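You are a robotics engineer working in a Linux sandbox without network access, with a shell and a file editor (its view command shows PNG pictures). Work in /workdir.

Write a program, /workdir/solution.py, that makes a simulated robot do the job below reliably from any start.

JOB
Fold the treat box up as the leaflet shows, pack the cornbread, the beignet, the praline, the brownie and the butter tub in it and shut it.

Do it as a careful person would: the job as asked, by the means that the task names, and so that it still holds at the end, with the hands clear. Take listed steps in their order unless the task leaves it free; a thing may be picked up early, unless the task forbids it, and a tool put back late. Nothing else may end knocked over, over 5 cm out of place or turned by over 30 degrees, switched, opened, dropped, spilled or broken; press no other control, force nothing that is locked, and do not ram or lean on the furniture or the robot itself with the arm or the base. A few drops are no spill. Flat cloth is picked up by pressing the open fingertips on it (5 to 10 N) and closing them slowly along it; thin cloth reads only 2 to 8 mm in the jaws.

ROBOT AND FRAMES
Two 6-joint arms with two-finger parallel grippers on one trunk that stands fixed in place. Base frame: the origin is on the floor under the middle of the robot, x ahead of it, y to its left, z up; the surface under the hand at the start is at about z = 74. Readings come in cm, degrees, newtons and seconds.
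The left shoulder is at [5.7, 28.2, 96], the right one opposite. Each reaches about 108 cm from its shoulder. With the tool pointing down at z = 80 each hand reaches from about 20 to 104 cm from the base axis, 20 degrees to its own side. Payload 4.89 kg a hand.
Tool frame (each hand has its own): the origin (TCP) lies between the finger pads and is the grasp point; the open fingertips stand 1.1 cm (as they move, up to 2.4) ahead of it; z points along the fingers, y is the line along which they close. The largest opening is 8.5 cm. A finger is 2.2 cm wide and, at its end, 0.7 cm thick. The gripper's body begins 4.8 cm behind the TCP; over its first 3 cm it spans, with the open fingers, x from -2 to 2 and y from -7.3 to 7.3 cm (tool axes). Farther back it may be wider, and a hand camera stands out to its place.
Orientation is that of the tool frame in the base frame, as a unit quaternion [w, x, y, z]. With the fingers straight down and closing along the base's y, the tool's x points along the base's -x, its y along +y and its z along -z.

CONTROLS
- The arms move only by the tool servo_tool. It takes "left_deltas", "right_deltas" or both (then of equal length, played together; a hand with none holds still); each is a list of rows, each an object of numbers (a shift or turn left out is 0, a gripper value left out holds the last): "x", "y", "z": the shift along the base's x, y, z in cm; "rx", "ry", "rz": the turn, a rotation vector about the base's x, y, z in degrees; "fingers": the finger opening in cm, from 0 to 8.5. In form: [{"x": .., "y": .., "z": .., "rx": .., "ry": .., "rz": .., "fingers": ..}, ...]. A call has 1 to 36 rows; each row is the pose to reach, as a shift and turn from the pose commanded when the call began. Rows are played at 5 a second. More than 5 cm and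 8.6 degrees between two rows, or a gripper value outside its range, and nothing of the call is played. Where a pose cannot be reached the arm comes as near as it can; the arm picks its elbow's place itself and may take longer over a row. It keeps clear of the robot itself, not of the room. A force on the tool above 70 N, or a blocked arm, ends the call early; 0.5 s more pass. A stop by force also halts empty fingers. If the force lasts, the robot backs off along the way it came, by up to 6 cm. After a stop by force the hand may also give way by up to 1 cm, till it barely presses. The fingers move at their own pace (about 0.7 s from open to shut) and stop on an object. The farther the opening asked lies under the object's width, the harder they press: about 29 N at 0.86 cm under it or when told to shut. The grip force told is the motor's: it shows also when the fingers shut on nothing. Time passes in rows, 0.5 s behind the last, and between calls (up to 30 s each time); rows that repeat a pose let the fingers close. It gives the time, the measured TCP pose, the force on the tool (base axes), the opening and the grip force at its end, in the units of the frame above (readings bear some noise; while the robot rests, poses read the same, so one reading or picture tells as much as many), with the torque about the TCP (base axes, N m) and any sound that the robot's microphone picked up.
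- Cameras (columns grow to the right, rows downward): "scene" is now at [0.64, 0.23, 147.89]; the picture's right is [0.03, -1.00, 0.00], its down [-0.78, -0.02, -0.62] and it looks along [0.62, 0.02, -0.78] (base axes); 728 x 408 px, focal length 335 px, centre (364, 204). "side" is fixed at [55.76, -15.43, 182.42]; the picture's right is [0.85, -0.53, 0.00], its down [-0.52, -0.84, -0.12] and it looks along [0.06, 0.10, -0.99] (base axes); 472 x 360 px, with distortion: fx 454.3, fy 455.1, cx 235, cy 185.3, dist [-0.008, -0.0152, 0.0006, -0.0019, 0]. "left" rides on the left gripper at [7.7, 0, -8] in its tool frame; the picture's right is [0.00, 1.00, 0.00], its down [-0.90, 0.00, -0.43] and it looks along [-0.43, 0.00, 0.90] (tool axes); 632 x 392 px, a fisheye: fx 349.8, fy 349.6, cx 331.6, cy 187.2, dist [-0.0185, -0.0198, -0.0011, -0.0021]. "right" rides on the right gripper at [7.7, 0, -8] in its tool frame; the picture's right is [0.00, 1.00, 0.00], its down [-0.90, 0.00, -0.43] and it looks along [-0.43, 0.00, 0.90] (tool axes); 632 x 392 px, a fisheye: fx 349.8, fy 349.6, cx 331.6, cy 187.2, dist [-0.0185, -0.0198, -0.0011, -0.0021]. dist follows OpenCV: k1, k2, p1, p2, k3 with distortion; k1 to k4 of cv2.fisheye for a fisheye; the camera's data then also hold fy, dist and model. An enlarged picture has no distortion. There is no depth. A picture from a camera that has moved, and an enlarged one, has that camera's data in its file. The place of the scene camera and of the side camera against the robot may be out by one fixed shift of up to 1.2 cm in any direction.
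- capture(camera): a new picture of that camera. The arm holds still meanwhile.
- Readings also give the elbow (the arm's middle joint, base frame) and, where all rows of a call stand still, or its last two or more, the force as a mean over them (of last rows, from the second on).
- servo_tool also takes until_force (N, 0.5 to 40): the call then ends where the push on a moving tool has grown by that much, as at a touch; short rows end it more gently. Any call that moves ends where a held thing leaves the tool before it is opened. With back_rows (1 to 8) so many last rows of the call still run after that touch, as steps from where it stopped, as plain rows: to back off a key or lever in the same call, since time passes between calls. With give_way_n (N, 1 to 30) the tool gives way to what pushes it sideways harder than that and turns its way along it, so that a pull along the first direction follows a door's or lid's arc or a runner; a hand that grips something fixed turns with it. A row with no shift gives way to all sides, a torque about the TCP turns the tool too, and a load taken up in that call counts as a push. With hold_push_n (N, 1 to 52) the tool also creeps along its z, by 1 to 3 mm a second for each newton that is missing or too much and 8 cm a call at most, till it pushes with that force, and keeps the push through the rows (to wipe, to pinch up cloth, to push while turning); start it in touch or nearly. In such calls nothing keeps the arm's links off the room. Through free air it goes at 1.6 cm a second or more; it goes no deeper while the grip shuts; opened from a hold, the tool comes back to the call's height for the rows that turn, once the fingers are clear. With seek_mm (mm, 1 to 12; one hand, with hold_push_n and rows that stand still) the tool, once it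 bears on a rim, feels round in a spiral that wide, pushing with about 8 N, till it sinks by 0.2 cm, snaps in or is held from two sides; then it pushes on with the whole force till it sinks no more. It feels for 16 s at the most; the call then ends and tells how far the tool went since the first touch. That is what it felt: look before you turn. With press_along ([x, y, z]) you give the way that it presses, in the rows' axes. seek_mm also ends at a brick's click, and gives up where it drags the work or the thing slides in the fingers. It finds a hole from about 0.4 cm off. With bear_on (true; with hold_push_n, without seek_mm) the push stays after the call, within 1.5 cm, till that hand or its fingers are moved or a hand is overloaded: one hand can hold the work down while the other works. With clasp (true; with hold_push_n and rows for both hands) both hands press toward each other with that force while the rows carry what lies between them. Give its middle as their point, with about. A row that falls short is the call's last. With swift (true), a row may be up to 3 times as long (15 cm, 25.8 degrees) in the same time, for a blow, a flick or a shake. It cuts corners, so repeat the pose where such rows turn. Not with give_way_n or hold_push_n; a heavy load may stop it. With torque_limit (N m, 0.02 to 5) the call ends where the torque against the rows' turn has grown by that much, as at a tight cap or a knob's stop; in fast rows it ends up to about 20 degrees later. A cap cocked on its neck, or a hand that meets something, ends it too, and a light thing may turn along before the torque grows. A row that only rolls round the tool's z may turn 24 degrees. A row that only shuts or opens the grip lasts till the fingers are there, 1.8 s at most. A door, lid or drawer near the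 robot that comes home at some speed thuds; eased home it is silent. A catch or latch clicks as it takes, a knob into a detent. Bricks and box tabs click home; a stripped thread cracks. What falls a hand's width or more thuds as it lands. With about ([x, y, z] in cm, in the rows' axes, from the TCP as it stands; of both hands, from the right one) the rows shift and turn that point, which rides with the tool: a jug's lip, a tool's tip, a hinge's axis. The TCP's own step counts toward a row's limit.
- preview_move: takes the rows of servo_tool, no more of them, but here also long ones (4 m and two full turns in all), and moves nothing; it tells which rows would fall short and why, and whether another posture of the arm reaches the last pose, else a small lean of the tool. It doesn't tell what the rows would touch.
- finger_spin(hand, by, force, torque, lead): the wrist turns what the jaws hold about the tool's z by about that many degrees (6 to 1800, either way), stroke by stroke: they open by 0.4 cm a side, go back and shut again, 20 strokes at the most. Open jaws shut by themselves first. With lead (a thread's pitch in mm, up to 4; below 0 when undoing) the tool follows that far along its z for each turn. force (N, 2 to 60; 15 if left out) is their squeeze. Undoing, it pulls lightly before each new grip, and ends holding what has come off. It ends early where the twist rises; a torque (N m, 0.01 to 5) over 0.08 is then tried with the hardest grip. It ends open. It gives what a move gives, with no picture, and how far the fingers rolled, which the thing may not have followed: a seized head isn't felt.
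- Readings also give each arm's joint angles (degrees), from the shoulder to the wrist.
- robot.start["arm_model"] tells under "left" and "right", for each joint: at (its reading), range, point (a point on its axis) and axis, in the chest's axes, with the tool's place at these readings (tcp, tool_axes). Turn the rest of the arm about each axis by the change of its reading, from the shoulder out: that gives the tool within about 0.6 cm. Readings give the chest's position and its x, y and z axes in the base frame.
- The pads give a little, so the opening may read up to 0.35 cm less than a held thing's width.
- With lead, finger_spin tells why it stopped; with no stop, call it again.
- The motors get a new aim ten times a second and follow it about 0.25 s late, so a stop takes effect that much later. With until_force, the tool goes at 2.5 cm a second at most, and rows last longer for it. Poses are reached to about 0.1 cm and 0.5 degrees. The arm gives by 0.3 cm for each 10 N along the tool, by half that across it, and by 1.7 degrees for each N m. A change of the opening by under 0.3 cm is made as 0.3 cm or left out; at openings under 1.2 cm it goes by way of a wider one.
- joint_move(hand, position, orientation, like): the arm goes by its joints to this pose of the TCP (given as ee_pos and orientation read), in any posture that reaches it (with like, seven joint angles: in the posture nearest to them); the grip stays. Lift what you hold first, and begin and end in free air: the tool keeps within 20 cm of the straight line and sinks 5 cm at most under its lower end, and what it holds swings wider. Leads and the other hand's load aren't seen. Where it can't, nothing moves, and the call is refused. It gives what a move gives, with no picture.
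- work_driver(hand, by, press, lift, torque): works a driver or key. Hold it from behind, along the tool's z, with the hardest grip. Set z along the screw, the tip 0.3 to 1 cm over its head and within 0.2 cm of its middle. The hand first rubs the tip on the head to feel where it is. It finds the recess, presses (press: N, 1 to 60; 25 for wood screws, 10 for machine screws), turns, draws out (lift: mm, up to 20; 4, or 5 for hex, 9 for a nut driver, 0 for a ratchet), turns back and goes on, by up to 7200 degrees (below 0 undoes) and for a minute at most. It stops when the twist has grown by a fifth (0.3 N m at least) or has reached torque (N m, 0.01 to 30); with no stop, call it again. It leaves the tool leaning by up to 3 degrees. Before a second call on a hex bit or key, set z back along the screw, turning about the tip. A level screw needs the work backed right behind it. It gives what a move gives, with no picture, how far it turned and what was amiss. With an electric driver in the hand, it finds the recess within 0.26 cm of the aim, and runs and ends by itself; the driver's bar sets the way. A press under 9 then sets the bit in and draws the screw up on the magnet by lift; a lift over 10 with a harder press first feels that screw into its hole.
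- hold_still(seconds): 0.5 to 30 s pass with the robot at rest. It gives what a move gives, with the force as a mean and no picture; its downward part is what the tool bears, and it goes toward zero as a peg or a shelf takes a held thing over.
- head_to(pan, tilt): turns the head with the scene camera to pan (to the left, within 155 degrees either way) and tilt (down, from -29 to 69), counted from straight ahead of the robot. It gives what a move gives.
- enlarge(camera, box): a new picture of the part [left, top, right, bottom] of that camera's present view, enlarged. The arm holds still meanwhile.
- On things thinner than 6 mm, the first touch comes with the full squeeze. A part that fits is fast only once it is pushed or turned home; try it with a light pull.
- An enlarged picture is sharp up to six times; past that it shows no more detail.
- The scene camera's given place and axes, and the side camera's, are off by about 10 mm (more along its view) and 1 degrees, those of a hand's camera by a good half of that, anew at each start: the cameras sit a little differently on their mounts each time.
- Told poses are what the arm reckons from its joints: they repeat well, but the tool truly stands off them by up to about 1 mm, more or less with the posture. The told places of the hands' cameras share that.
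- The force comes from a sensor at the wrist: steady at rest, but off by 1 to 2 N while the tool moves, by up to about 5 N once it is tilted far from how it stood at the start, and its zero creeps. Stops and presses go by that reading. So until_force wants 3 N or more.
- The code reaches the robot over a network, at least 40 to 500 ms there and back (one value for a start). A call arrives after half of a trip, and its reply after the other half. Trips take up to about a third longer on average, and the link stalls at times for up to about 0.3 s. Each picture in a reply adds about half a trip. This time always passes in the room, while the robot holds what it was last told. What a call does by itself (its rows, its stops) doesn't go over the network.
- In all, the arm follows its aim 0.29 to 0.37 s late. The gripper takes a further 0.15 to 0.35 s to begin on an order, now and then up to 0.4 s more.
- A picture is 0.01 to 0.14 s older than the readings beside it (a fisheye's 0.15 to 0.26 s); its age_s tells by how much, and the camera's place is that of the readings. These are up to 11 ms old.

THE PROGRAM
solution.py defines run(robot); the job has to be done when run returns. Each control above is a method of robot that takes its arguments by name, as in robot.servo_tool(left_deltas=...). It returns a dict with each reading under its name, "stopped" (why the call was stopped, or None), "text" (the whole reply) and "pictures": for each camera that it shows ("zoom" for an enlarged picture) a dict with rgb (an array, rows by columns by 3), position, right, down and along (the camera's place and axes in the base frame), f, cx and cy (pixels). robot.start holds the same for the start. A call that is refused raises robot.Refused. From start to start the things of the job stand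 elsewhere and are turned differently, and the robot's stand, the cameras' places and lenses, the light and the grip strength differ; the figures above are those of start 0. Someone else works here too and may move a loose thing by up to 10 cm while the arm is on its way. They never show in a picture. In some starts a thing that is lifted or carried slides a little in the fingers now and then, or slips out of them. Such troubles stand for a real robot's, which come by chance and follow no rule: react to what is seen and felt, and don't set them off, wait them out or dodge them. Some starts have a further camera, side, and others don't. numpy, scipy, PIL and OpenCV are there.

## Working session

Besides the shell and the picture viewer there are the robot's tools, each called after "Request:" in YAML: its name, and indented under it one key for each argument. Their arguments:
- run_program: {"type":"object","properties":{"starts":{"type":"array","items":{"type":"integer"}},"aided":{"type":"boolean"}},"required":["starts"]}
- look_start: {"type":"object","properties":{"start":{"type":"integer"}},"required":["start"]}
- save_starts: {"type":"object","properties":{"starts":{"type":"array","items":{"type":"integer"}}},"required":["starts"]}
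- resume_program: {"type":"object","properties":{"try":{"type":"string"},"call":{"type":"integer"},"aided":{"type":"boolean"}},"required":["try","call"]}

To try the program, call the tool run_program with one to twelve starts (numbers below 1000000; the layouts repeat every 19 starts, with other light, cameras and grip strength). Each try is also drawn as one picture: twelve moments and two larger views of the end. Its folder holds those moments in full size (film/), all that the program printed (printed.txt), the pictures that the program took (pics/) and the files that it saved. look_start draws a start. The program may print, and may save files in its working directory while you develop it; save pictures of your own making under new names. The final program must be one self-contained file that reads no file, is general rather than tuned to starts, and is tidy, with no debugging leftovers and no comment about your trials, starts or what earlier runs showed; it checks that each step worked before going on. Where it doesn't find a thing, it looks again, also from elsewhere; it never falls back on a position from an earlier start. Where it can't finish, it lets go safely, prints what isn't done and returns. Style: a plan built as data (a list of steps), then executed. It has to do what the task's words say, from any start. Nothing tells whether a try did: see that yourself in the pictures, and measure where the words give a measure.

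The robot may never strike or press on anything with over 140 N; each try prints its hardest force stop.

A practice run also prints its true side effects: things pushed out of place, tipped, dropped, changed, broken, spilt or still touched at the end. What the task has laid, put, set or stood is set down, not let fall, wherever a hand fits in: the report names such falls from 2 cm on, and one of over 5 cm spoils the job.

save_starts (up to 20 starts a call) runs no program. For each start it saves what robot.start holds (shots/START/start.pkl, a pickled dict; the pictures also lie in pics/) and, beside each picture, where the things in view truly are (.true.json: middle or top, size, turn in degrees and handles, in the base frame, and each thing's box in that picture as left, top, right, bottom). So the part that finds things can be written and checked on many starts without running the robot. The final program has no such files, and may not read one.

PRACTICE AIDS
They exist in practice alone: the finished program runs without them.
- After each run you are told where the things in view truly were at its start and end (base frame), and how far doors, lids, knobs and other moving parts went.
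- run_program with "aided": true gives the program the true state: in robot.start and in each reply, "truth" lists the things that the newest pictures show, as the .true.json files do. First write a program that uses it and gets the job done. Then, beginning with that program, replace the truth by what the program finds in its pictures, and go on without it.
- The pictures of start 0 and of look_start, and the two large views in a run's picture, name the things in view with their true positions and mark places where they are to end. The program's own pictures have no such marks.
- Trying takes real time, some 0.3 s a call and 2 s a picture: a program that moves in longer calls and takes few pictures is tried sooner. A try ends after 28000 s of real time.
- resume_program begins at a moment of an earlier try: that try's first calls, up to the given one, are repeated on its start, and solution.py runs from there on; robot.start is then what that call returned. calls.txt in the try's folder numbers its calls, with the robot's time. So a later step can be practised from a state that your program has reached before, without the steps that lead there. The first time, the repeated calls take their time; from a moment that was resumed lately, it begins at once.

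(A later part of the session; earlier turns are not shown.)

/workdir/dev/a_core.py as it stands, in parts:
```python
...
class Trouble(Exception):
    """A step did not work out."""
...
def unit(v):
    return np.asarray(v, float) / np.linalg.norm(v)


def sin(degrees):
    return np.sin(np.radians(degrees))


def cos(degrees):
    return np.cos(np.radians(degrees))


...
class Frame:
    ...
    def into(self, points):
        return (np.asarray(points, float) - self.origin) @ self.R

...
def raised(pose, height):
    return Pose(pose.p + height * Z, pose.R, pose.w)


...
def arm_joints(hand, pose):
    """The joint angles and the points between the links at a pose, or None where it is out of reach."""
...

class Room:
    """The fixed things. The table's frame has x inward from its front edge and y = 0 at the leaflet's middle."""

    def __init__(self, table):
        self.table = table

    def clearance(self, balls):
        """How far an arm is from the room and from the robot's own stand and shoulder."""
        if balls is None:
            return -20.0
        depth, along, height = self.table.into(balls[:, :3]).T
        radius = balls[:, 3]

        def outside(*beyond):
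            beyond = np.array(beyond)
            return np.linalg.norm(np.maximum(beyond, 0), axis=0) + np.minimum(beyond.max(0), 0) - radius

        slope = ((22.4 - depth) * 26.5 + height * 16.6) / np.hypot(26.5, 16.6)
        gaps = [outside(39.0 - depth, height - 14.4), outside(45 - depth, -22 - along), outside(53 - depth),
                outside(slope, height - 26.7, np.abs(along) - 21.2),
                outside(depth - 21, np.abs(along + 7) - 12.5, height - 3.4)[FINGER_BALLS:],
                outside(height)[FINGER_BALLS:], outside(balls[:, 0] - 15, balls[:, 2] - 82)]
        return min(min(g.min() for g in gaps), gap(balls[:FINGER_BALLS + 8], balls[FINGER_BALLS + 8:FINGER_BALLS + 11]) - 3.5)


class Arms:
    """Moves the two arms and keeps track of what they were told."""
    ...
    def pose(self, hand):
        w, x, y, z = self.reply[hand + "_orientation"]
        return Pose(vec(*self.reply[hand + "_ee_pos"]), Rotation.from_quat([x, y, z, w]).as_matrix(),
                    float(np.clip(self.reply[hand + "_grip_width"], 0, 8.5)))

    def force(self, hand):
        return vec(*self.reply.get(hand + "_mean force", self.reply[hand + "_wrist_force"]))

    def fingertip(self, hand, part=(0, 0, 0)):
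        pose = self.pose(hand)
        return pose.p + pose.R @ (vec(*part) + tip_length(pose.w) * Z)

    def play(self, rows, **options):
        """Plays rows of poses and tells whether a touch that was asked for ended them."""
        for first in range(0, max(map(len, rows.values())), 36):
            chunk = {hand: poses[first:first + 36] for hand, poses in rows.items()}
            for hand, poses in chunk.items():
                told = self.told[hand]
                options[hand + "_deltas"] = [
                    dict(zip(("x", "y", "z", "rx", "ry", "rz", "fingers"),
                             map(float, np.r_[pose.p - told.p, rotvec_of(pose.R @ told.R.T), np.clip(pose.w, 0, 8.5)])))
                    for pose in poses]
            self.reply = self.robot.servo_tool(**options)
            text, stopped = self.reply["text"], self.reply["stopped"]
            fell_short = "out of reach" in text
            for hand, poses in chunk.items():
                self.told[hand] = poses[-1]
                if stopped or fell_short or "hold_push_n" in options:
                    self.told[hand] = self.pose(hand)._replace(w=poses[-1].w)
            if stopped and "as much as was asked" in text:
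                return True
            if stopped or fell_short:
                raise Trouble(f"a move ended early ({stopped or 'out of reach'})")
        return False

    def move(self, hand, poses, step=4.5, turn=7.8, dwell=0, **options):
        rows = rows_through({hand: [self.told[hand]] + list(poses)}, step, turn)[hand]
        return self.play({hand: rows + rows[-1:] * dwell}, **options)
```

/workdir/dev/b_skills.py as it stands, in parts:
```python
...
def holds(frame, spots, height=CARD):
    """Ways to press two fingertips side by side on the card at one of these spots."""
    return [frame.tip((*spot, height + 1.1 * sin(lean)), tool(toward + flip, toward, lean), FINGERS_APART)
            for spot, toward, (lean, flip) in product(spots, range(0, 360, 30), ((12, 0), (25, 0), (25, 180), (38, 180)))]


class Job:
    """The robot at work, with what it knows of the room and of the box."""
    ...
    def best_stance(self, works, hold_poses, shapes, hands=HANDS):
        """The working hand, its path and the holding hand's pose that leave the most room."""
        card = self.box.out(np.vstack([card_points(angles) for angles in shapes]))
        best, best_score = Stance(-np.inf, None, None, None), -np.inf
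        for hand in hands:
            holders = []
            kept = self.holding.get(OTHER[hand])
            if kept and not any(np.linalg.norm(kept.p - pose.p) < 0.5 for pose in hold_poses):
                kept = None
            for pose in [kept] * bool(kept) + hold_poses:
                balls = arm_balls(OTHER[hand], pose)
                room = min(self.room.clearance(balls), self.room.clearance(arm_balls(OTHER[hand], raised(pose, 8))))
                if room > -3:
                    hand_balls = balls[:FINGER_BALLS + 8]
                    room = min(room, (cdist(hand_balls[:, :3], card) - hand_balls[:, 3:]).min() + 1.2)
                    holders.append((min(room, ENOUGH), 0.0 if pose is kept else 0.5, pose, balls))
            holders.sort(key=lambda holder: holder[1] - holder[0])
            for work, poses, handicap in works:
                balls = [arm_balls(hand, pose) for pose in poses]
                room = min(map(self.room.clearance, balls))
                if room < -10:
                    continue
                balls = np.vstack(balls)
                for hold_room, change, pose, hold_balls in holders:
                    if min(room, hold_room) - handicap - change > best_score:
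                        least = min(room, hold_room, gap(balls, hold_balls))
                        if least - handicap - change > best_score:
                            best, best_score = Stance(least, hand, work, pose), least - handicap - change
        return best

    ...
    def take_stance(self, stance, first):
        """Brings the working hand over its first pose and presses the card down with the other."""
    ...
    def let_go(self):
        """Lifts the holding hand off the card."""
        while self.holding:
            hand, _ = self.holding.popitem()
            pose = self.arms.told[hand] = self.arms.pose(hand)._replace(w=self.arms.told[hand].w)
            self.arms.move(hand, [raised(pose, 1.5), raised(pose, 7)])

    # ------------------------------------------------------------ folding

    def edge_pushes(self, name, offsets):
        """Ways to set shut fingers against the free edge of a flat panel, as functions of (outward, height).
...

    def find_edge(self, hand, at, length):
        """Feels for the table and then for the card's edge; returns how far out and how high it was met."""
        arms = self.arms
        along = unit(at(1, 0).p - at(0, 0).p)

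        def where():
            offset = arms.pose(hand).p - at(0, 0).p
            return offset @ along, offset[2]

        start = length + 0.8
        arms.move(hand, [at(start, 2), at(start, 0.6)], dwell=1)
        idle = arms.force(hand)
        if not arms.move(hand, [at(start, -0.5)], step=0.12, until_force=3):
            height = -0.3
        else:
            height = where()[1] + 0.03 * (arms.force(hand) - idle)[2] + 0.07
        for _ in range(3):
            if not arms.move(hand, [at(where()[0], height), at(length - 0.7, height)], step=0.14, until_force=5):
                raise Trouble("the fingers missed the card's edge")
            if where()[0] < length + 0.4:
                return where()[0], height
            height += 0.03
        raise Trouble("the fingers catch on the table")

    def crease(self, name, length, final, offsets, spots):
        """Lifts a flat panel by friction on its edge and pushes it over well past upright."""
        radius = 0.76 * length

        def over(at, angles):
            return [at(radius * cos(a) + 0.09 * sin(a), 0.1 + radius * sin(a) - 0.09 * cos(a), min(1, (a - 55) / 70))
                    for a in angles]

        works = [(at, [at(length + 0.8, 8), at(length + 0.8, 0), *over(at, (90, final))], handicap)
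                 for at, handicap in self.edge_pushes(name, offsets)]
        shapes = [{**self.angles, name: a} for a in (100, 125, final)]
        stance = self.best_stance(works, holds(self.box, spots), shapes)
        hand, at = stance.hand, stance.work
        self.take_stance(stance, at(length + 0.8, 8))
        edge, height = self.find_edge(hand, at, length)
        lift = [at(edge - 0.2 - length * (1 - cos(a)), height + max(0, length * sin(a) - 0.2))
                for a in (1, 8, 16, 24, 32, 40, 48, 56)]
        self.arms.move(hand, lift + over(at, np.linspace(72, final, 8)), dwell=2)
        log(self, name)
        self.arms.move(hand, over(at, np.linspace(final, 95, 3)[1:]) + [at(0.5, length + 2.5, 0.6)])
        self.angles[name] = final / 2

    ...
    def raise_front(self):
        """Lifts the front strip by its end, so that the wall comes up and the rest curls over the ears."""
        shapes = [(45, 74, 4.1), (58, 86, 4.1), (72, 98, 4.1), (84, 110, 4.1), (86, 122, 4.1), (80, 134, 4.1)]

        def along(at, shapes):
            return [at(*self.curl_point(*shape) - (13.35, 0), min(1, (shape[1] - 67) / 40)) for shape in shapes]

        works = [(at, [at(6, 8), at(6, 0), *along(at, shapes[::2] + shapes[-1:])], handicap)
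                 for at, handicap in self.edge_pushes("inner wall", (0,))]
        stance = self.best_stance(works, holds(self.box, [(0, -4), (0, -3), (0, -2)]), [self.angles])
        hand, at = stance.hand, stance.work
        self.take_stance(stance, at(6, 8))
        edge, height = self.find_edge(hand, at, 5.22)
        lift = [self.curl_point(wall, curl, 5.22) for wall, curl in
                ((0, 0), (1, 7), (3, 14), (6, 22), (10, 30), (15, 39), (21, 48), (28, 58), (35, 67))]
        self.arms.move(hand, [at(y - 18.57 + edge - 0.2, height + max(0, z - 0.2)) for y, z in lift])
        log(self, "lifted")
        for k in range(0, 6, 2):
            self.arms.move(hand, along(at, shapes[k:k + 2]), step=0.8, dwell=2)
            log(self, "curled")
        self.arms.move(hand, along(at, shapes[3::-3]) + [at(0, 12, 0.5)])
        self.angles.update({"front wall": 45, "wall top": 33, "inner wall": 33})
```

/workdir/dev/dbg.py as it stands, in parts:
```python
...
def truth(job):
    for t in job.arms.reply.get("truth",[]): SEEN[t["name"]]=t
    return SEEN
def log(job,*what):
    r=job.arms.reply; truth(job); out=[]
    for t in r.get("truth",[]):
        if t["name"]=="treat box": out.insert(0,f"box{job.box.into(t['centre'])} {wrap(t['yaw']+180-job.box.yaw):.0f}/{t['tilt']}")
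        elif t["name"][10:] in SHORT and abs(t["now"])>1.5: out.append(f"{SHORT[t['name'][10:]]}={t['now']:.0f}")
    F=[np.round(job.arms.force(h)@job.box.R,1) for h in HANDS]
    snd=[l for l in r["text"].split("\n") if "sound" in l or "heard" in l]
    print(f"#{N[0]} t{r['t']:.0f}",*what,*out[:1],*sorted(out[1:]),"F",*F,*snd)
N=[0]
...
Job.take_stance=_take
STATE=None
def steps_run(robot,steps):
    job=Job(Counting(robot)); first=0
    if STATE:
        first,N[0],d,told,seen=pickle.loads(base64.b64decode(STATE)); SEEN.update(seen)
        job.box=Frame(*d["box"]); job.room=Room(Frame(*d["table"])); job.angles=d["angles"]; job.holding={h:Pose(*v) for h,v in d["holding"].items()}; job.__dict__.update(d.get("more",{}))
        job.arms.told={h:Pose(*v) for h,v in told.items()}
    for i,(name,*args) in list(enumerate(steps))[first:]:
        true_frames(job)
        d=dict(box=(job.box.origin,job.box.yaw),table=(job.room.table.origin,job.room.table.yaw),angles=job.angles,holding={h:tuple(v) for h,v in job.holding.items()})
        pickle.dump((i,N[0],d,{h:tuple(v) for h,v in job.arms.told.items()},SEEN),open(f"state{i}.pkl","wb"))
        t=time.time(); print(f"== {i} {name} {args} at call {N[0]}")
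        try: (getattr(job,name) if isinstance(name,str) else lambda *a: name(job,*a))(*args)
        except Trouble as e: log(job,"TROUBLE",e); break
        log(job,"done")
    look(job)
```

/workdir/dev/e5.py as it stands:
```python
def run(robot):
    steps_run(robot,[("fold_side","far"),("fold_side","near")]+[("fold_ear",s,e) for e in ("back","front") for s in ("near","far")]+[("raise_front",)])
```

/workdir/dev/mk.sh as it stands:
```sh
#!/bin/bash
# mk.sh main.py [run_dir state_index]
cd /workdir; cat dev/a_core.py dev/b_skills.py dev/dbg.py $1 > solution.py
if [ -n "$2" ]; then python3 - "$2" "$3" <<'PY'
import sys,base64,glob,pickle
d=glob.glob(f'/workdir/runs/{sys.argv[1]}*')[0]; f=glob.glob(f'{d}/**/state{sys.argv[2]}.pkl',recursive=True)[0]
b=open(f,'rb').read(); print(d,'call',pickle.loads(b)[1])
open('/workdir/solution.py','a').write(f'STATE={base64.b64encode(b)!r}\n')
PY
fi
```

Request:
run_program:
  starts: [5]
  aided: true

```text
start 5: the program ran to its end; ended at 37 s after 21 calls; force stops 0; side effects: treat box is still touched; picture: runs/017_start5/film.png
truly, at the start (base frame, cm): treat box middle [68.9, -23.1, 74.1], turned 178.0 degrees; cornbread middle [57.0, 21.4, 75.9], turned -86.0 degrees; treat box inside top [68.9, -23.2, 74.2], turned 178.0 degrees; beignet middle [57.0, 5.4, 76.0], turned -87.0 degrees; praline middle [65.2, 17.3, 75.7], turned -70.0 degrees; brownie middle [57.0, 13.4, 75.8], turned -96.0 degrees; butter tub middle [65.2, 9.3, 75.9], turned -90.0 degrees; treat box right side middle [57.6, -22.6, 74.1], turned to -0.0 degrees (shut 90.0, open 0.0); treat box right front ear middle [58.0, -12.5, 74.1], turned to -0.0 degrees (shut 90.0, open 0.0); treat box right back ear middle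 [57.2, -32.7, 74.1], turned to 0.0 degrees (shut 90.0, open 0.0); treat box front wall middle [69.3, -12.9, 74.1], turned to -0.0 degrees (shut 90.0, open 0.0); box leaflet middle [81.9, 20.5, 87.3], turned -90.0 degrees; treat box wall top middle [69.4, -10.0, 74.1], turned to -0.0 degrees (shut 90.0, open 0.0); treat box inner wall middle [69.5, -7.1, 74.1], turned to -0.0 degrees (shut 90.0, open 0.0); treat box back wall middle [68.5, -33.3, 74.1], turned to -0.0 degrees (shut 90.0, open 0.0); teal cutting board middle [61.0, 13.4, 74.4], turned -90.0 degrees
truly, at the end (base frame, cm): treat box middle [69.1, -23.2, 74.1], turned 178.0 degrees; cornbread middle [57.0, 21.4, 75.9], turned -86.0 degrees; treat box inside top [69.1, -23.3, 74.2], turned 178.0 degrees; beignet middle [57.0, 5.4, 76.0], turned -87.0 degrees; praline middle [65.2, 17.3, 75.7], turned -70.0 degrees; brownie middle [57.0, 13.4, 75.8], turned -96.0 degrees; butter tub middle [65.2, 9.3, 75.9], turned -90.0 degrees; treat box right side middle [57.8, -22.8, 74.1], turned to 0.1 degrees (shut 90.0, open 0.0); treat box right front ear middle [58.1, -12.7, 74.1], turned to 0.0 degrees (shut 90.0, open 0.0); treat box back wall middle [68.8, -33.3, 74.1], turned to 0.1 degrees (shut 90.0, open 0.0); treat box left side middle [78.4, -23.5, 76.7], turned to 74.5 degrees (shut 90.0, open 0.0); treat box left back ear middle [78.3, -33.5, 76.6], turned to -3.7 degrees (shut 90.0, open 0.0); treat box front wall middle [69.4, -13.0, 74.1], turned to 0.0 degrees (shut 90.0, open 0.0); treat box right back ear middle [57.5, -32.9, 74.1], turned to 0.1 degrees (shut 90.0, open 0.0); treat box left front ear middle [78.9, -13.3, 76.6], turned to -3.8 degrees (shut 90.0, open 0.0); treat box lid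 middle [68.5, -43.1, 74.1], turned to -0.1 degrees (shut 90.0, open 0.0)
truly, parts that move: treat box right side turns from 90 (shut) to 0 (open) degrees: -0 at the start, -0 to 0.1 on the way, 0.1 at the end; treat box right front ear turns from 90 (shut) to 0 (open) degrees: -0 at the start, -0 to -0 on the way, 0 at the end; treat box right back ear turns from 90 (shut) to 0 (open) degrees: 0 at the start, 0 to 0.1 on the way, 0.1 at the end; treat box front wall turns from 90 (shut) to 0 (open) degrees: -0 at the start, -0 to -0 on the way, 0 at the end; treat box wall top turns from 90 (shut) to 0 (open) degrees: -0 at the start, -0 to -0 on the way, -0 at the end; treat box inner wall turns from 90 (shut) to 0 (open) degrees: -0 at the start, -0 to -0 on the way, -0 at the end; treat box back wall turns from 90 (shut) to 0 (open) degrees: -0 at the start, -0 to 0.1 on the way, 0.1 at the end; treat box left side turns from 90 (shut) to 0 (open) degrees: -0 at the start, -0 to 146.2 on the way, 74.5 at the end
== 0 fold_side ['far'] at call 0
  stance 1.2 right cam-180 lean13@-180 hold[-2.  4.] cam60 lean25@60
#8 t20 far side box[ 0.2  -0.09  0.1 ] 0/0 fbe=-17 ffe=-17 fs=146 F [-3.2  1.3 18. ] [ 4.3 -1.3  6.4]
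#9 t22 done box[ 0.2  -0.09  0.1 ] 0/0 fbe=-4 ffe=-4 fs=75 F [-2.7  1.2 17.7] [ 0.  -0.6 -0.7]
== 1 fold_side ['near'] at call 9
  stance 2.0 left cam-0 lean13@0 hold[ 2. -4.] cam180 lean25@0
#19 t37 TROUBLE the fingers catch on the table box[0.  0.  0.1] 0/0 fbe=-4 ffe=-4 fs=74 F [-0.1  0.5  4.9] [-3.7 -1.2 17.2]
```

```bash
cd /workdir; python3 - <<'EOF'
s=open('dev/a_core.py').read()
s=s.replace('''            for hand, poses in chunk.items():
                self.told[hand] = poses[-1]
                if stopped or fell_short or "hold_push_n" in options:
                    self.told[hand] = self.pose(hand)._replace(w=poses[-1].w)
            if stopped and "as much as was asked" in text:
                return True
''','''            touched = bool(stopped) and "as much as was asked" in text
            for hand, poses in chunk.items():
                if touched:
                    self.told[hand] = nearest_on([self.told[hand]] + poses, self.pose(hand).p)
                elif stopped or fell_short or "hold_push_n" in options:
                    self.told[hand] = self.pose(hand)._replace(w=poses[-1].w)
                else:
                    self.told[hand] = poses[-1]
            if touched:
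                return True
''')
s=s.replace('''class Room:''','''def nearest_on(poses, point):
    """The pose on the line through these poses that is nearest to a point."""
    found = []
    for a, b in zip(poses, poses[1:]):
        leg = b.p - a.p
        found.append(b._replace(p=a.p + leg * np.clip((point - a.p) @ leg / max(leg @ leg, 1e-9), 0, 1)))
    return min(found, key=lambda pose: np.linalg.norm(pose.p - point))


class Room:''')
open('dev/a_core.py','w').write(s)
s=open('dev/dbg.py').read()
s=s.replace("STATE=None","""_play=Arms.play
VERB=[None]
def _p(self,rows,**kw):
    r=_play(self,rows,**kw); job=VERB[0]
    if job:
        for h in rows:
            e=(self.pose(h).p-self.told[h].p)@job.box.R
            print(f"   {N[0]} {h[0]} {'T' if r else '-'} tip{job.box.into(self.fingertip(h))} err{e} F{np.round(self.force(h)@job.box.R,1)}")
    return r
Arms.play=_p
def verbose(job,on): VERB[0]=job if on else None
STATE=None""")
open('dev/dbg.py','w').write(s)
s=open('dev/e5.py').read()
s=s.replace("def run(robot):\n","""_fe=Job.find_edge
def _f(self,*a):
    verbose(self,1); r=_fe(self,*a); verbose(self,0); print("   edge",np.array(r)); return r
Job.find_edge=_f
def run(robot):
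""")
open('dev/e5.py','w').write(s)
EOF
ls runs/017_start5; dev/mk.sh dev/e5.py 017 1
```

```text
calls.txt
film
film.png
pics
printed.txt
solution.py
state0.pkl
state1.pkl
/workdir/runs/017_start5 call 9
```

Request:
resume_program:
  try: "017_start5"
  call: 9
  aided: true

```text
start 5: the program ran to its end; ended at 111 s after 36 calls; force stops 0; side effects: treat box is still touched; treat box right front ear is still touched; treat box right side is still touched; treat box right back ear is still touched; picture: runs/018_start5/film.png
truly, at the start (base frame, cm): treat box middle [68.9, -23.1, 74.1], turned 178.0 degrees; cornbread middle [57.0, 21.4, 75.9], turned -86.0 degrees; treat box inside top [68.9, -23.2, 74.2], turned 178.0 degrees; beignet middle [57.0, 5.4, 76.0], turned -87.0 degrees; praline middle [65.2, 17.3, 75.7], turned -70.0 degrees; brownie middle [57.0, 13.4, 75.8], turned -96.0 degrees; butter tub middle [65.2, 9.3, 75.9], turned -90.0 degrees; treat box right side middle [57.6, -22.6, 74.1], turned to -0.0 degrees (shut 90.0, open 0.0); treat box right front ear middle [58.0, -12.5, 74.1], turned to -0.0 degrees (shut 90.0, open 0.0); treat box right back ear middle [57.2, -32.7, 74.1], turned to 0.0 degrees (shut 90.0, open 0.0); treat box front wall middle [69.3, -12.9, 74.1], turned to -0.0 degrees (shut 90.0, open 0.0); box leaflet middle [81.9, 20.5, 87.3], turned -90.0 degrees; treat box wall top middle [69.4, -10.0, 74.1], turned to -0.0 degrees (shut 90.0, open 0.0); treat box inner wall middle [69.5, -7.1, 74.1], turned to -0.0 degrees (shut 90.0, open 0.0); treat box back wall middle [68.5, -33.3, 74.1], turned to -0.0 degrees (shut 90.0, open 0.0); teal cutting board middle [61.0, 13.4, 74.4], turned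 -90.0 degrees
truly, at the end (base frame, cm): treat box middle [74.7, -16.8, 74.4], turned -150.0 degrees; cornbread middle [57.0, 21.4, 75.9], turned -86.0 degrees; treat box inside top [74.7, -16.9, 74.6], turned -150.0 degrees; beignet middle [57.0, 5.4, 76.0], turned -87.0 degrees; praline middle [65.2, 17.3, 75.7], turned -70.0 degrees; brownie middle [57.0, 13.4, 75.8], turned -96.0 degrees; butter tub middle [65.2, 9.3, 75.9], turned -90.0 degrees; treat box right front ear middle [63.0, -17.7, 76.8], turned to -140.1 degrees (shut 90.0, open 0.0); treat box right back ear middle [73.5, -28.0, 77.6], turned to 45.4 degrees (shut 90.0, open 0.0); treat box right side middle [67.1, -21.0, 77.1], turned to 88.5 degrees (shut 90.0, open 0.0); treat box back wall middle [79.8, -25.5, 75.1], turned to 3.8 degrees (shut 90.0, open 0.0); treat box left back ear middle [84.6, -20.2, 78.2], turned to 72.7 degrees (shut 90.0, open 0.0); treat box front wall middle [69.6, -8.0, 74.1], turned to 2.8 degrees (shut 90.0, open 0.0); treat box lid middle [84.2, -33.2, 78.9], turned to 22.6 degrees (shut 90.0, open 0.0); treat box right lid wing middle [75.4, -38.7, 79.0], turned to 0.0 degrees (shut 90.0, open 0.0); treat box wall top middle [68.1, -5.4, 74.1], turned to 0.0 degrees (shut 90.0, open 0.0)
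truly, parts that move: treat box right side turns from 90 (shut) to 0 (open) degrees: -0 at the start, -0 to 145.2 on the way, 88.5 at the end; treat box right front ear turns from 90 (shut) to 0 (open) degrees: -0 at the start, -140.1 to 10.8 on the way, -140.1 at the end; treat box right back ear turns from 90 (shut) to 0 (open) degrees: 0 at the start, -14 to 147.4 on the way, 45.4 at the end; treat box front wall turns from 90 (shut) to 0 (open) degrees: -0 at the start, -0 to 2.8 on the way, 2.8 at the end; treat box wall top turns from 90 (shut) to 0 (open) degrees: -0 at the start, -0 to -0 on the way, 0 at the end; treat box inner wall turns from 90 (shut) to 0 (open) degrees: -0 at the start, -0 to -0 on the way, -0 at the end; treat box back wall turns from 90 (shut) to 0 (open) degrees: -0 at the start, -0 to 3.9 on the way, 3.8 at the end; treat box left side turns from 90 (shut) to 0 (open) degrees: -0 at the start, -0 to 146.2 on the way, 71.7 at the end
== 1 fold_side ['near'] at call 9
  stance 2.0 left cam-0 lean13@0 hold[ 2. -4.] cam180 lean25@0
   15 l - tip[-16.07   4.59   0.2 ] err[-0.18  0.09 -0.65] F[-2.9  2.   5.8]
   16 l T tip[-16.11   4.6    0.21] err[-0.22  0.1   0.  ] F[-1.   0.8  0.7]
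   17 l T tip[-15.11   4.61   0.19] err[-0.    0.11  0.06] F[-0.3  0.5  1.6]
   edge [ 5.44 -0.12]
#18 t41 near side box[0.2  0.01 0.1 ] 0/0 fbe=-4 fs=74 nbe=-14 nfe=-14 ns=145 F [-5.5  0.5  5.2] [ 0.8 -0.9 18.5]
#19 t42 done box[0.2  0.01 0.1 ] 0/0 fbe=-4 ffe=-4 fs=74 ns=74 F [0.2 0.6 0. ] [ 1.1 -0.8 16.4]
== 2 fold_ear ['near', 'back'] at call 19
  stance 2.0 right cam90 lean8@-180 hold[0. 2.] cam60 lean25@60
#25 t55 forked box[-0.1 -0.   0.1] 0/0 ffe=-4 fs=74 nbe=2 ns=75 F [-6.1  1.9 17.2] [-0.  -0.4  0.1]
#26 t60 ear [0.08, 0.02, 0.0] box[-0.1 -0.   0.1] 0/0 ffe=-4 fs=74 nbe=147 ns=74 F [-5.5  1.8 17.1] [ 0.7 -0.2 -0.2]
#27 t63 done box[-0.1 -0.   0.1] 0/0 ffe=-4 fs=74 nbe=77 ns=72 F [-4.9  1.4 16.7] [ 0.  -0.6  0. ]
== 3 fold_ear ['far', 'back'] at call 27
  stance 2.0 right cam-90 lean8@0 hold[-0.  2.] cam180 lean25@180
#33 t76 forked box[0.  0.  0.1] 0/0 fbe=3 fs=79 nbe=77 ns=72 F [-3.9  2.5 17.2] [ 0.8 -0.5  0.2]
#34 t81 ear [0.11, 0.07, 0.03] box[0.  0.  0.1] 0/0 fbe=144 ffe=-4 fs=75 nbe=77 ns=72 F [-3.5  2.1 17.2] [-0.4  0.2 -1.3]
#35 t84 done box[0.  0.  0.1] 0/0 fbe=75 ffe=-4 fs=72 nbe=77 ns=72 F [-2.4  1.7 17. ] [ 0.4 -0.7 -0.6]
== 4 fold_ear ['near', 'front'] at call 35
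  stance 2.0 left cam90 lean8@-180 hold[ 3. -2.] cam30 lean25@30
#41 t97 forked box[0.  0.  0.1] 0/0 fbe=75 fs=72 nbe=77 ns=75 F [0.  0.2 0. ] [-3.9 -1.7 17.1]
43 ['left hand out of reach, approached as far as the arm can: row 26 (row 26: joint 6 at its end (1 is at the shoulder); short by 0.1 cm and 3.0 degrees)'] [38.8, 57.1, 0.0, 59.1, 119.6, 93.7, 167.2] [6.5, 53.0, 0.0, 64.9, 95.6, 98.2, 159.9]
#43 t111 TROUBLE a move ended early (out of reach) box[5.27 6.59 0.4 ] 32/3 bw=4 fbe=73 fw=3 lid=23 nbe=46 nfe=-140 ns=88 F [-10.4 -16.9  -1. ] [ 4.4 10.1 17.8]
```

```bash
cd /workdir; python3 - <<'EOF'
s=open('dev/b_skills.py').read()
s=s.replace('''                if room < -10:
                    continue
''','''                if room < -10 or np.abs(np.diff([arm_joints(hand, pose)[0][5] for pose in poses])).max() > 120:
                    continue
''')
s=s.replace('''            pose = self.arms.told[hand] = self.arms.pose(hand)._replace(w=self.arms.told[hand].w)
            self.arms.move(hand, [raised(pose, 1.5), raised(pose, 7)])
''','''            pose = self.arms.told[hand]
            self.arms.move(hand, [raised(pose, 2), raised(pose, 7.5)], dwell=1)
            self.arms.take_as_told(hand)
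''')
open('dev/b_skills.py','w').write(s)
s=open('dev/a_core.py').read()
s=s.replace('''    def play(self''','''    def take_as_told(self, hand):
        """After pressing, the pose that was told is not known exactly; in free air it is where the hand is."""
        self.told[hand] = self.pose(hand)._replace(w=self.told[hand].w)

    def play(self''')
open('dev/a_core.py','w').write(s)
EOF
dev/mk.sh dev/e5.py 018 4
```

```text
/workdir/runs/018_start5 call 35
```

Request:
resume_program:
  try: "018_start5"
  call: 35
  aided: true

```text
start 5: the program ran to its end; ended at 155 s after 31 calls; force stops 0; side effects: treat box is still touched; picture: runs/019_start5/film.png
truly, at the start (base frame, cm): treat box middle [68.9, -23.1, 74.1], turned 178.0 degrees; cornbread middle [57.0, 21.4, 75.9], turned -86.0 degrees; treat box inside top [68.9, -23.2, 74.2], turned 178.0 degrees; beignet middle [57.0, 5.4, 76.0], turned -87.0 degrees; praline middle [65.2, 17.3, 75.7], turned -70.0 degrees; brownie middle [57.0, 13.4, 75.8], turned -96.0 degrees; butter tub middle [65.2, 9.3, 75.9], turned -90.0 degrees; treat box right side middle [57.6, -22.6, 74.1], turned to -0.0 degrees (shut 90.0, open 0.0); treat box right front ear middle [58.0, -12.5, 74.1], turned to -0.0 degrees (shut 90.0, open 0.0); treat box right back ear middle [57.2, -32.7, 74.1], turned to 0.0 degrees (shut 90.0, open 0.0); treat box front wall middle [69.3, -12.9, 74.1], turned to -0.0 degrees (shut 90.0, open 0.0); box leaflet middle [81.9, 20.5, 87.3], turned -90.0 degrees; treat box wall top middle [69.4, -10.0, 74.1], turned to -0.0 degrees (shut 90.0, open 0.0); treat box inner wall middle [69.5, -7.1, 74.1], turned to -0.0 degrees (shut 90.0, open 0.0); treat box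 back wall middle [68.5, -33.3, 74.1], turned to -0.0 degrees (shut 90.0, open 0.0); teal cutting board middle [61.0, 13.4, 74.4], turned -90.0 degrees
truly, at the end (base frame, cm): treat box middle [69.3, -23.2, 74.1], turned 178.0 degrees; treat box inside top [69.3, -23.4, 74.2], turned 178.0 degrees; beignet middle [57.0, 5.4, 76.0], turned -87.0 degrees; brownie middle [57.0, 13.4, 75.8], turned -96.0 degrees; butter tub middle [65.2, 9.3, 75.9], turned -90.0 degrees; treat box back wall middle [69.0, -33.4, 74.1], turned to 0.2 degrees (shut 90.0, open 0.0); treat box left back ear middle [75.9, -31.5, 77.5], turned to 74.6 degrees (shut 90.0, open 0.0); treat box right back ear middle [62.3, -30.9, 77.5], turned to 76.5 degrees (shut 90.0, open 0.0); treat box left side middle [78.8, -23.6, 76.7], turned to 71.3 degrees (shut 90.0, open 0.0); treat box right side middle [59.9, -22.9, 76.7], turned to 71.7 degrees (shut 90.0, open 0.0); treat box right front ear middle [62.9, -15.0, 77.5], turned to 74.8 degrees (shut 90.0, open 0.0); treat box left front ear middle [76.4, -15.5, 77.5], turned to 74.0 degrees (shut 90.0, open 0.0); treat box inner wall middle [69.9, -7.3, 74.2], turned to -0.8 degrees (shut 90.0, open 0.0); treat box wall top middle [69.8, -10.1, 74.1], turned to 2.9 degrees (shut 90.0, open 0.0); treat box front wall middle [69.7, -13.1, 74.1], turned to 0.1 degrees (shut 90.0, open 0.0); treat box lid middle [68.6, -43.2, 74.1], turned to -0.1 degrees (shut 90.0, open 0.0)
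truly, parts that move: treat box right side turns from 90 (shut) to 0 (open) degrees: -0 at the start, -0 to 145.2 on the way, 71.7 at the end; treat box right front ear turns from 90 (shut) to 0 (open) degrees: -0 at the start, -14 to 144.5 on the way, 74.8 at the end; treat box right back ear turns from 90 (shut) to 0 (open) degrees: 0 at the start, -14 to 147.4 on the way, 76.5 at the end; treat box front wall turns from 90 (shut) to 0 (open) degrees: -0 at the start, -0 to 0.1 on the way, 0.1 at the end; treat box wall top turns from 90 (shut) to 0 (open) degrees: -0 at the start, -0 to 2.9 on the way, 2.9 at the end; treat box inner wall turns from 90 (shut) to 0 (open) degrees: -0 at the start, -0.8 to -0 on the way, -0.8 at the end; treat box back wall turns from 90 (shut) to 0 (open) degrees: -0 at the start, -0 to 0.2 on the way, 0.2 at the end; treat box left side turns from 90 (shut) to 0 (open) degrees: 75 at the start, 71.3 to 78.9 on the way, 71.3 at the end
== 4 fold_ear ['near', 'front'] at call 35
  stance 2.0 left cam-90 lean8@-180 hold[ 0. -2.] cam-150 lean38@30
#41 t96 forked box[0.  0.  0.1] 0/0 fbe=75 ffe=-4 fs=72 nbe=77 nfe=4 ns=75 F [ 0.2  0.1 -0.7] [-3.3 -1.8 17.5]
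#42 t101 ear [0.01, -0.01, 0.02] box[0.  0.  0.1] 0/0 fbe=75 ffe=-4 fs=72 nbe=77 nfe=144 ns=74 F [0.2 0.1 0.2] [-2.7 -1.6 17.4]
#43 t104 done box[0.1 0.  0.1] 0/0 fbe=75 ffe=-4 fs=72 nbe=77 nfe=75 ns=72 F [-0.6 -0.5 -0.4] [-2.6 -1.9 17.1]
== 5 fold_ear ['far', 'front'] at call 43
  stance 2.0 right cam90 lean14@-56 hold[-0. -2.] cam150 lean25@150
#49 t118 forked box[0.  0.  0.1] 0/0 fbe=75 ffe=2 fs=77 nbe=77 nfe=75 ns=72 F [-3.7  2.8 18.3] [ 0.9 -0.7  0.3]
#50 t123 ear [-0.01, 0.07, -0.01] box[0.  0.  0.1] 0/0 fbe=75 ffe=143 fs=74 nbe=77 nfe=75 ns=72 F [-3.3  2.3 18.2] [0.4 0.2 0. ]
#51 t126 done box[0.  0.  0.1] 0/0 fbe=75 ffe=74 fs=71 nbe=77 nfe=75 ns=72 F [-3.3  2.3 17.8] [ 0.3 -0.9 -0.6]
== 6 raise_front [] at call 51
  stance 1.9 left cam90 lean13@-90 hold[-0. -4.] cam-90 lean25@-90
   57 l - tip[-0.02 20.46  0.88] err[-0.03  0.02  0.03] F[0.5 0.9 0.1]
   58 l T tip[-0.09 20.48  0.23] err[-0.1   0.04  0.  ] F[-0.1 -0.  -0.1]
   59 l T tip[-0.07 19.67  0.26] err[-0.07 -0.   -0.03] F[ 0.9 -0.3  0.2]
   edge [5.24 0.05]
#60 t147 lifted box[ 0.  -0.1  0.1] 0/0 fbe=75 ffe=74 fs=71 nbe=76 nfe=75 ns=72 wt=3 F [ 0.3  0.2 -0.3] [-1.6 -0.7 16.8]
#61 t149 curled box[ 0.  -0.1  0.1] 0/0 fbe=75 ffe=74 fs=71 nbe=76 nfe=75 ns=72 wt=3 F [ 0.1  0.4 -0.4] [-2.4 -1.5 18.6]
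#62 t152 curled box[0.  0.  0.1] 0/0 fbe=75 ffe=74 fs=71 nbe=76 nfe=75 ns=72 wt=3 F [0.1 0.1 0.3] [-2.4 -1.5 18.6]
#63 t153 curled box[0.  0.  0.1] 0/0 fbe=75 ffe=74 fs=71 nbe=76 nfe=75 ns=72 wt=3 F [ 0.1 -0.1  0.4] [-2.3 -1.5 18.5]
#64 t155 done box[0.  0.  0.1] 0/0 fbe=75 ffe=74 fs=71 nbe=76 nfe=75 ns=72 wt=3 F [ 1.2  0.  -0.4] [-2.7  0.1 18.6]
```

```bash
cd /workdir; cat > dev/e6.py <<'EOF'
def probe(self):
    works = [(at, [at(6, 8), at(6, 0)], h) for at, h in self.edge_pushes("inner wall", (0,))]
    stance = self.best_stance(works, holds(self.box, [(0, -4)]), [self.angles],("left",))
    hand, at0 = stance.hand, stance.work
    self.take_stance(stance, at0(6, 8))
    for lean,pre,slow in ((13,0.2,1),(13,0.4,1),(5,0.3,1),(5,0.3,0),(13,0.4,0)):
        at=lambda o,h: at0(o,h,(13-lean)/8)
        self.arms.move(hand,[at(6.3,2)])
        edge, height = self.find_edge(hand, at, 5.22); print("--",lean,pre,round(edge,2),round(height,2))
        def P(z): return at(edge-pre-5.45*(1-np.sqrt(1-(z/5.45)**2))*0.7,height+z)
        def show():
            a={t["name"][10:]:t.get("now") for t in self.arms.reply["truth"]}
            print("    tip",self.box.into(self.arms.fingertip(hand))[1:],"F",np.round(self.arms.force(hand)@self.box.R,1),a["front wall"],a["wall top"],a["inner wall"],self.box.into(truth(self)["treat box"]["centre"])[1].round(2))
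        if slow:
            for z in (0,0.25,0.6,1.1): self.arms.move(hand,[P(z)],dwell=1); show()
        else:
            self.arms.move(hand,[P(0),P(0),P(0.3),P(0.7),P(1.1)],dwell=1); show()
        self.arms.move(hand,[at(6.3,1.2)])
        self.arms.move(hand,[at(6.3,2),at(3,2),at(3,0.15),at(3,2)],step=1.5)
def run(robot):
    steps_run(robot,[("x",)]*6+[(probe,)])
EOF
sed -i 's/print(f"== {i} {name} {args} at call {N\[0\]}")/print(f"== {i} {getattr(name,'"'"'__name__'"'"',name)} {args} at call {N[0]}")/' dev/dbg.py
dev/mk.sh dev/e6.py 019 6
```

```text
/workdir/runs/019_start5 call 51
```

Request:
resume_program:
  try: "019_start5"
  call: 51
  aided: true

```text
start 5: the program ran to its end; ended at 207 s after 51 calls; force stops 0; side effects: treat box is still touched; picture: runs/020_start5/film.png
truly, at the start (base frame, cm): treat box middle [68.9, -23.1, 74.1], turned 178.0 degrees; cornbread middle [57.0, 21.4, 75.9], turned -86.0 degrees; treat box inside top [68.9, -23.2, 74.2], turned 178.0 degrees; beignet middle [57.0, 5.4, 76.0], turned -87.0 degrees; praline middle [65.2, 17.3, 75.7], turned -70.0 degrees; brownie middle [57.0, 13.4, 75.8], turned -96.0 degrees; butter tub middle [65.2, 9.3, 75.9], turned -90.0 degrees; treat box right side middle [57.6, -22.6, 74.1], turned to -0.0 degrees (shut 90.0, open 0.0); treat box right front ear middle [58.0, -12.5, 74.1], turned to -0.0 degrees (shut 90.0, open 0.0); treat box right back ear middle [57.2, -32.7, 74.1], turned to 0.0 degrees (shut 90.0, open 0.0); treat box front wall middle [69.3, -12.9, 74.1], turned to -0.0 degrees (shut 90.0, open 0.0); box leaflet middle [81.9, 20.5, 87.3], turned -90.0 degrees; treat box wall top middle [69.4, -10.0, 74.1], turned to -0.0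 degrees (shut 90.0, open 0.0); treat box inner wall middle [69.5, -7.1, 74.1], turned to -0.0 degrees (shut 90.0, open 0.0); treat box back wall middle [68.5, -33.3, 74.1], turned to -0.0 degrees (shut 90.0, open 0.0); teal cutting board middle [61.0, 13.4, 74.4], turned -90.0 degrees
truly, at the end (base frame, cm): treat box middle [69.5, -23.3, 74.1], turned 178.0 degrees; cornbread middle [57.0, 21.4, 75.9], turned -86.0 degrees; treat box inside top [69.5, -23.5, 74.2], turned 178.0 degrees; beignet middle [57.0, 5.4, 76.0], turned -87.0 degrees; praline middle [65.2, 17.3, 75.7], turned -70.0 degrees; brownie middle [57.0, 13.4, 75.8], turned -96.0 degrees; butter tub middle [65.2, 9.3, 75.9], turned -90.0 degrees; treat box inner wall middle [70.1, -7.4, 74.2], turned to 0.6 degrees (shut 90.0, open 0.0); treat box wall top middle [70.0, -10.2, 74.1], turned to 0.5 degrees (shut 90.0, open 0.0); treat box back wall middle [69.1, -33.5, 74.1], turned to 0.1 degrees (shut 90.0, open 0.0); treat box left back ear middle [76.0, -31.6, 77.5], turned to 74.5 degrees (shut 90.0, open 0.0); treat box front wall middle [69.9, -13.2, 74.1], turned to 0.4 degrees (shut 90.0, open 0.0); treat box right back ear middle [62.4, -31.0, 77.5], turned to 76.5 degrees (shut 90.0, open 0.0); treat box left side middle [78.9, -23.7, 76.7], turned to 71.3 degrees (shut 90.0, open 0.0); treat box right front ear middle [63.0, -15.1, 77.5], turned to 74.8 degrees (shut 90.0, open 0.0); treat box right side middle [60.0, -23.0, 76.7], turned to 71.7 degrees (shut 90.0, open 0.0)
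truly, parts that move: treat box right side turns from 90 (shut) to 0 (open) degrees: -0 at the start, -0 to 75.3 on the way, 71.7 at the end; treat box right front ear turns from 90 (shut) to 0 (open) degrees: -0 at the start, -0.3 to 144.5 on the way, 74.8 at the end; treat box right back ear turns from 90 (shut) to 0 (open) degrees: 0 at the start, 0 to 76.6 on the way, 76.5 at the end; treat box front wall turns from 90 (shut) to 0 (open) degrees: -0 at the start, -0 to 2.4 on the way, 0.4 at the end; treat box wall top turns from 90 (shut) to 0 (open) degrees: -0 at the start, -0 to 6.4 on the way, 0.5 at the end; treat box inner wall turns from 90 (shut) to 0 (open) degrees: -0 at the start, -0 to 6.6 on the way, 0.6 at the end; treat box back wall turns from 90 (shut) to 0 (open) degrees: -0 at the start, -0 to 0.1 on the way, 0.1 at the end; treat box left back ear turns from 90 (shut) to 0 (open) degrees: 74.7 at the start, 74.5 to 74.7 on the way, 74.5 at the end
== 6 probe [] at call 51
  stance 2.0 left cam-90 lean13@-90 hold[ 0. -4.] cam180 lean25@0
-- 13 0.2 5.28 0.03
    tip [19.68  0.29] F [-0.1  5.2  0.2] 0.1 -0.0 -0.0 0.0
    tip [19.66  0.5 ] F [0.2 5.9 0. ] 0.5 0.8 0.8 0.0
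    tip [19.6   0.84] F [-0.5  5.  -0.7] 0.9 2.2 2.1 0.0
    tip [19.55  1.43] F [-0.1  5.5  0.4] 2.4 3.8 3.6 0.0
-- 13 0.4 5.28 0.02
    tip [19.64  0.24] F [0.4 9.  0.1] -0.0 0.8 0.9 -0.1
    tip [19.58  0.46] F [-0.6  7.5  0.1] -0.0 1.9 1.9 -0.1
    tip [19.56  0.85] F [ 0.6  6.6 -0.4] -0.0 4.0 4.1 -0.1
    tip [19.46  1.34] F [-0.7  6.4  0.6] 0.4 6.1 6.1 -0.1
-- 5 0.3 5.16 0.05
    tip [19.59  0.1 ] F [-0.4  8.3  0. ] 0.1 0.5 0.6 -0.1
    tip [19.55  0.31] F [ 0.   8.4 -0.2] 0.1 1.6 1.6 -0.1
    tip [19.51  0.7 ] F [-0.4  7.6  0.1] 0.1 3.8 3.8 -0.1
    tip [19.46  1.2 ] F [-1.   7.6  0.5] 0.9 5.6 5.5 -0.1
-- 5 0.3 5.14 0.07
    tip [19.46  1.24] F [-0.6  7.   0.6] 1.4 5.3 5.2 -0.1
-- 13 0.4 5.22 0.06
    tip [19.43  1.35] F [-1.6  7.7  1.5] -0.0 6.4 6.6 -0.09
#100 t207 done box[ 0.2  -0.09  0.1 ] 0/0 fbe=74 fs=71 nbe=76 nfe=75 ns=72 F [ 0.1  0.1 -0.5] [ 0.8 -3.9 18.7]
```

```bash
cd /workdir; python3 - <<'EOF'
s=open('dev/b_skills.py').read()
a=s.index("    def find_edge"); b=s.index("    def crease")
s=s[:a]+'''    def find_edge(self, hand, at, length):
        """Feels for the table, then bears on the card's edge; returns how far out and how high the fingers are told to be."""
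        arms = self.arms
        outward = unit(at(1, 0).p - at(0, 0).p)

        def where():
            offset = arms.told[hand].p - at(0, 0).p
            return offset @ outward, offset[2]

        start = length + 0.8
        arms.move(hand, [at(start, 2), at(start, 0.6)], dwell=1)
        idle = arms.force(hand)
        height = -0.3
        if arms.move(hand, [at(start, -0.5)], step=0.12, until_force=3):
            height = where()[1] + 0.03 * (arms.force(hand) - idle)[2] + 0.06
        for _ in range(4):
            if not arms.move(hand, [at(where()[0], height), at(length - 0.7, height)], step=0.14, until_force=5):
                raise Trouble("the fingers missed the card's edge")
            arms.move(hand, [at(where()[0] - 0.3, height)], dwell=2)
            push = arms.force(hand) - idle
            if push @ outward > 4 and push[2] < 0.6 * push @ outward:
                return where()
            height += 0.03 * np.clip(push[2], 0, 2)
        raise Trouble("the fingers do not bear on the card's edge")

'''+s[b:]
s=s.replace('''at(edge - 0.2 - length * (1 - cos(a)), height + max(0, length * sin(a) - 0.2))
                for a in (1, 8, 16, 24, 32, 40, 48, 56)]''','''at(edge - length * (1 - cos(a)), height + length * sin(a) - 0.1)
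                for a in (3, 7, 12, 18, 25, 32, 40, 48, 56)]''')
s=s.replace("((0, 0), (1, 7), (3, 14), (6, 22),","((0, 3), (0.5, 6), (1.5, 11), (3, 16), (6, 22),")
s=s.replace("at(y - 18.57 + edge - 0.2, height + max(0, z - 0.2))","at(y - 18.57 + edge, height + z - 0.1)")
open('dev/b_skills.py','w').write(s)
s=open('dev/e5.py').read()
s=s.replace("verbose(self,1); r=_fe(self,*a); verbose(self,0); print(\"   edge\",np.array(r))","n=N[0]; r=_fe(self,*a); print(\"   edge\",np.array(r),N[0]-n,np.round(self.arms.force(a[0])@self.box.R,1))")
open('dev/e5.py','w').write(s)
EOF
dev/mk.sh dev/e5.py 019 6
```

```text
/workdir/runs/019_start5 call 51
```

Request:
resume_program:
  try: "019_start5"
  call: 51
  aided: true

```text
start 5: the program ran to its end; ended at 157 s after 16 calls; force stops 0; side effects: treat box is still touched; picture: runs/021_start5/film.png
truly, at the start (base frame, cm): treat box middle [68.9, -23.1, 74.1], turned 178.0 degrees; cornbread middle [57.0, 21.4, 75.9], turned -86.0 degrees; treat box inside top [68.9, -23.2, 74.2], turned 178.0 degrees; beignet middle [57.0, 5.4, 76.0], turned -87.0 degrees; praline middle [65.2, 17.3, 75.7], turned -70.0 degrees; brownie middle [57.0, 13.4, 75.8], turned -96.0 degrees; butter tub middle [65.2, 9.3, 75.9], turned -90.0 degrees; treat box right side middle [57.6, -22.6, 74.1], turned to -0.0 degrees (shut 90.0, open 0.0); treat box right front ear middle [58.0, -12.5, 74.1], turned to -0.0 degrees (shut 90.0, open 0.0); treat box right back ear middle [57.2, -32.7, 74.1], turned to 0.0 degrees (shut 90.0, open 0.0); treat box front wall middle [69.3, -12.9, 74.1], turned to -0.0 degrees (shut 90.0, open 0.0); box leaflet middle [81.9, 20.5, 87.3], turned -90.0 degrees; treat box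 wall top middle [69.4, -10.0, 74.1], turned to -0.0 degrees (shut 90.0, open 0.0); treat box inner wall middle [69.5, -7.1, 74.1], turned to -0.0 degrees (shut 90.0, open 0.0); treat box back wall middle [68.5, -33.3, 74.1], turned to -0.0 degrees (shut 90.0, open 0.0); teal cutting board middle [61.0, 13.4, 74.4], turned -90.0 degrees
truly, at the end (base frame, cm): treat box middle [69.3, -23.2, 74.1], turned 178.0 degrees; cornbread middle [57.0, 21.4, 75.9], turned -86.0 degrees; treat box inside top [69.3, -23.4, 74.2], turned 178.0 degrees; beignet middle [57.0, 5.4, 76.0], turned -87.0 degrees; praline middle [65.2, 17.3, 75.7], turned -70.0 degrees; brownie middle [57.0, 13.4, 75.8], turned -96.0 degrees; butter tub middle [65.2, 9.3, 75.9], turned -90.0 degrees; treat box back wall middle [69.0, -33.4, 74.1], turned to 0.2 degrees (shut 90.0, open 0.0); treat box left back ear middle [75.9, -31.5, 77.5], turned to 74.6 degrees (shut 90.0, open 0.0); treat box right back ear middle [62.3, -30.9, 77.5], turned to 76.5 degrees (shut 90.0, open 0.0); treat box left side middle [78.8, -23.6, 76.7], turned to 71.3 degrees (shut 90.0, open 0.0); treat box right side middle [59.9, -22.9, 76.7], turned to 71.7 degrees (shut 90.0, open 0.0); treat box right front ear middle [62.8, -15.0, 77.5], turned to 74.8 degrees (shut 90.0, open 0.0); treat box left front ear middle [76.4, -15.4, 77.5], turned to 74.0 degrees (shut 90.0, open 0.0); treat box inner wall middle [69.9, -7.2, 74.3], turned to -0.8 degrees (shut 90.0, open 0.0); treat box wall top middle [69.8, -10.1, 74.1], turned to 3.3 degrees (shut 90.0, open 0.0)
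truly, parts that move: treat box right side turns from 90 (shut) to 0 (open) degrees: -0 at the start, -0 to 71.7 on the way, 71.7 at the end; treat box right front ear turns from 90 (shut) to 0 (open) degrees: -0 at the start, -0 to 74.9 on the way, 74.8 at the end; treat box right back ear turns from 90 (shut) to 0 (open) degrees: 0 at the start, 0 to 76.6 on the way, 76.5 at the end; treat box front wall turns from 90 (shut) to 0 (open) degrees: -0 at the start, -0 to 0.1 on the way, 0.1 at the end; treat box wall top turns from 90 (shut) to 0 (open) degrees: -0 at the start, -0 to 3.3 on the way, 3.3 at the end; treat box inner wall turns from 90 (shut) to 0 (open) degrees: -0 at the start, -0.8 to -0 on the way, -0.8 at the end; treat box back wall turns from 90 (shut) to 0 (open) degrees: -0 at the start, -0 to 0.2 on the way, 0.2 at the end; treat box left front ear turns from 90 (shut) to 0 (open) degrees: 74.1 at the start, 74 to 74.1 on the way, 74 at the end
== 6 raise_front [] at call 51
  stance 1.9 left cam90 lean13@-90 hold[-0. -4.] cam-90 lean25@-90
   edge [4.95 0.06] 4 [0.1 6.8 0.3]
#61 t149 lifted box[0.  0.  0.1] 0/0 fbe=75 ffe=74 fs=71 nbe=76 nfe=75 ns=72 wt=3 F [0.7 0.7 0. ] [-1.2 -1.8 17.5]
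#62 t151 curled box[0.  0.  0.1] 0/0 fbe=75 ffe=74 fs=71 nbe=76 nfe=75 ns=72 wt=3 F [ 0.6  0.4 -0. ] [-1.8 -2.4 18. ]
#63 t153 curled box[0.  0.  0.1] 0/0 fbe=75 ffe=74 fs=71 nbe=76 nfe=75 ns=72 wt=3 F [0.1 0.  0.2] [-1.7 -2.5 18. ]
#64 t155 curled box[0.  0.  0.1] 0/0 fbe=75 ffe=74 fs=71 nbe=76 nfe=75 ns=72 wt=3 F [0.3 0.2 0.7] [-1.7 -2.5 18. ]
#65 t157 done box[0.  0.  0.1] 0/0 fbe=75 ffe=74 fs=71 nbe=76 nfe=75 ns=72 wt=3 F [-0.7  0.3 -1. ] [-1.5 -3.7 17.8]
```

```bash
cd /workdir; python3 - <<'EOF'
s=open('dev/b_skills.py').read()
s=s.replace('''    def crease(self''','''    def pry_up(self, hand, at, length):
        """Lifts a flat panel's edge once by friction, so that it stays a little up, and bears on it again from lower down."""
        edge, height = self.find_edge(hand, at, length)
        lift = [at(edge - length * (1 - cos(a)), height + length * sin(a)) for a in (2, 5, 10, 16, 23, 30, 36)]
        back = [at(edge + 0.8, 2.2), at(edge + 0.8, 0.9), at(edge + 0.8, 0.3), at(edge + 0.5, height + 0.1)]
        self.arms.move(hand, lift[:-1] + lift[-1:] * 2 + back + [at(edge + 0.05, height + 0.1)], dwell=2)
        log(self, "pried")
        return edge + 0.05

    def crease(self''')
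s=s.replace('''        edge, height = self.find_edge(hand, at, length)
        lift = [at(edge - length * (1 - cos(a)), height + length * sin(a) - 0.1)
                for a in (3, 7, 12, 18, 25, 32, 40, 48, 56)]''','''        edge = self.pry_up(hand, at, length)
        lift = [at(edge - length * (1 - cos(a)), length * sin(a) - 0.4) for a in (10, 16, 23, 31, 39, 47, 55)]''')
s=s.replace('''        edge, height = self.find_edge(hand, at, 5.22)
''','''        edge = self.pry_up(hand, at, 5.22)
''')
s=s.replace("((0, 3), (0.5, 6), (1.5, 11), (3, 16), (6, 22),","((0, 12), (2, 17), (5, 23),").replace("at(y - 18.57 + edge, height + z - 0.1)","at(y - 18.57 + edge, z - 0.6)")
open('dev/b_skills.py','w').write(s)
EOF
dev/mk.sh dev/e5.py 019 6
```

```text
/workdir/runs/019_start5 call 51
```

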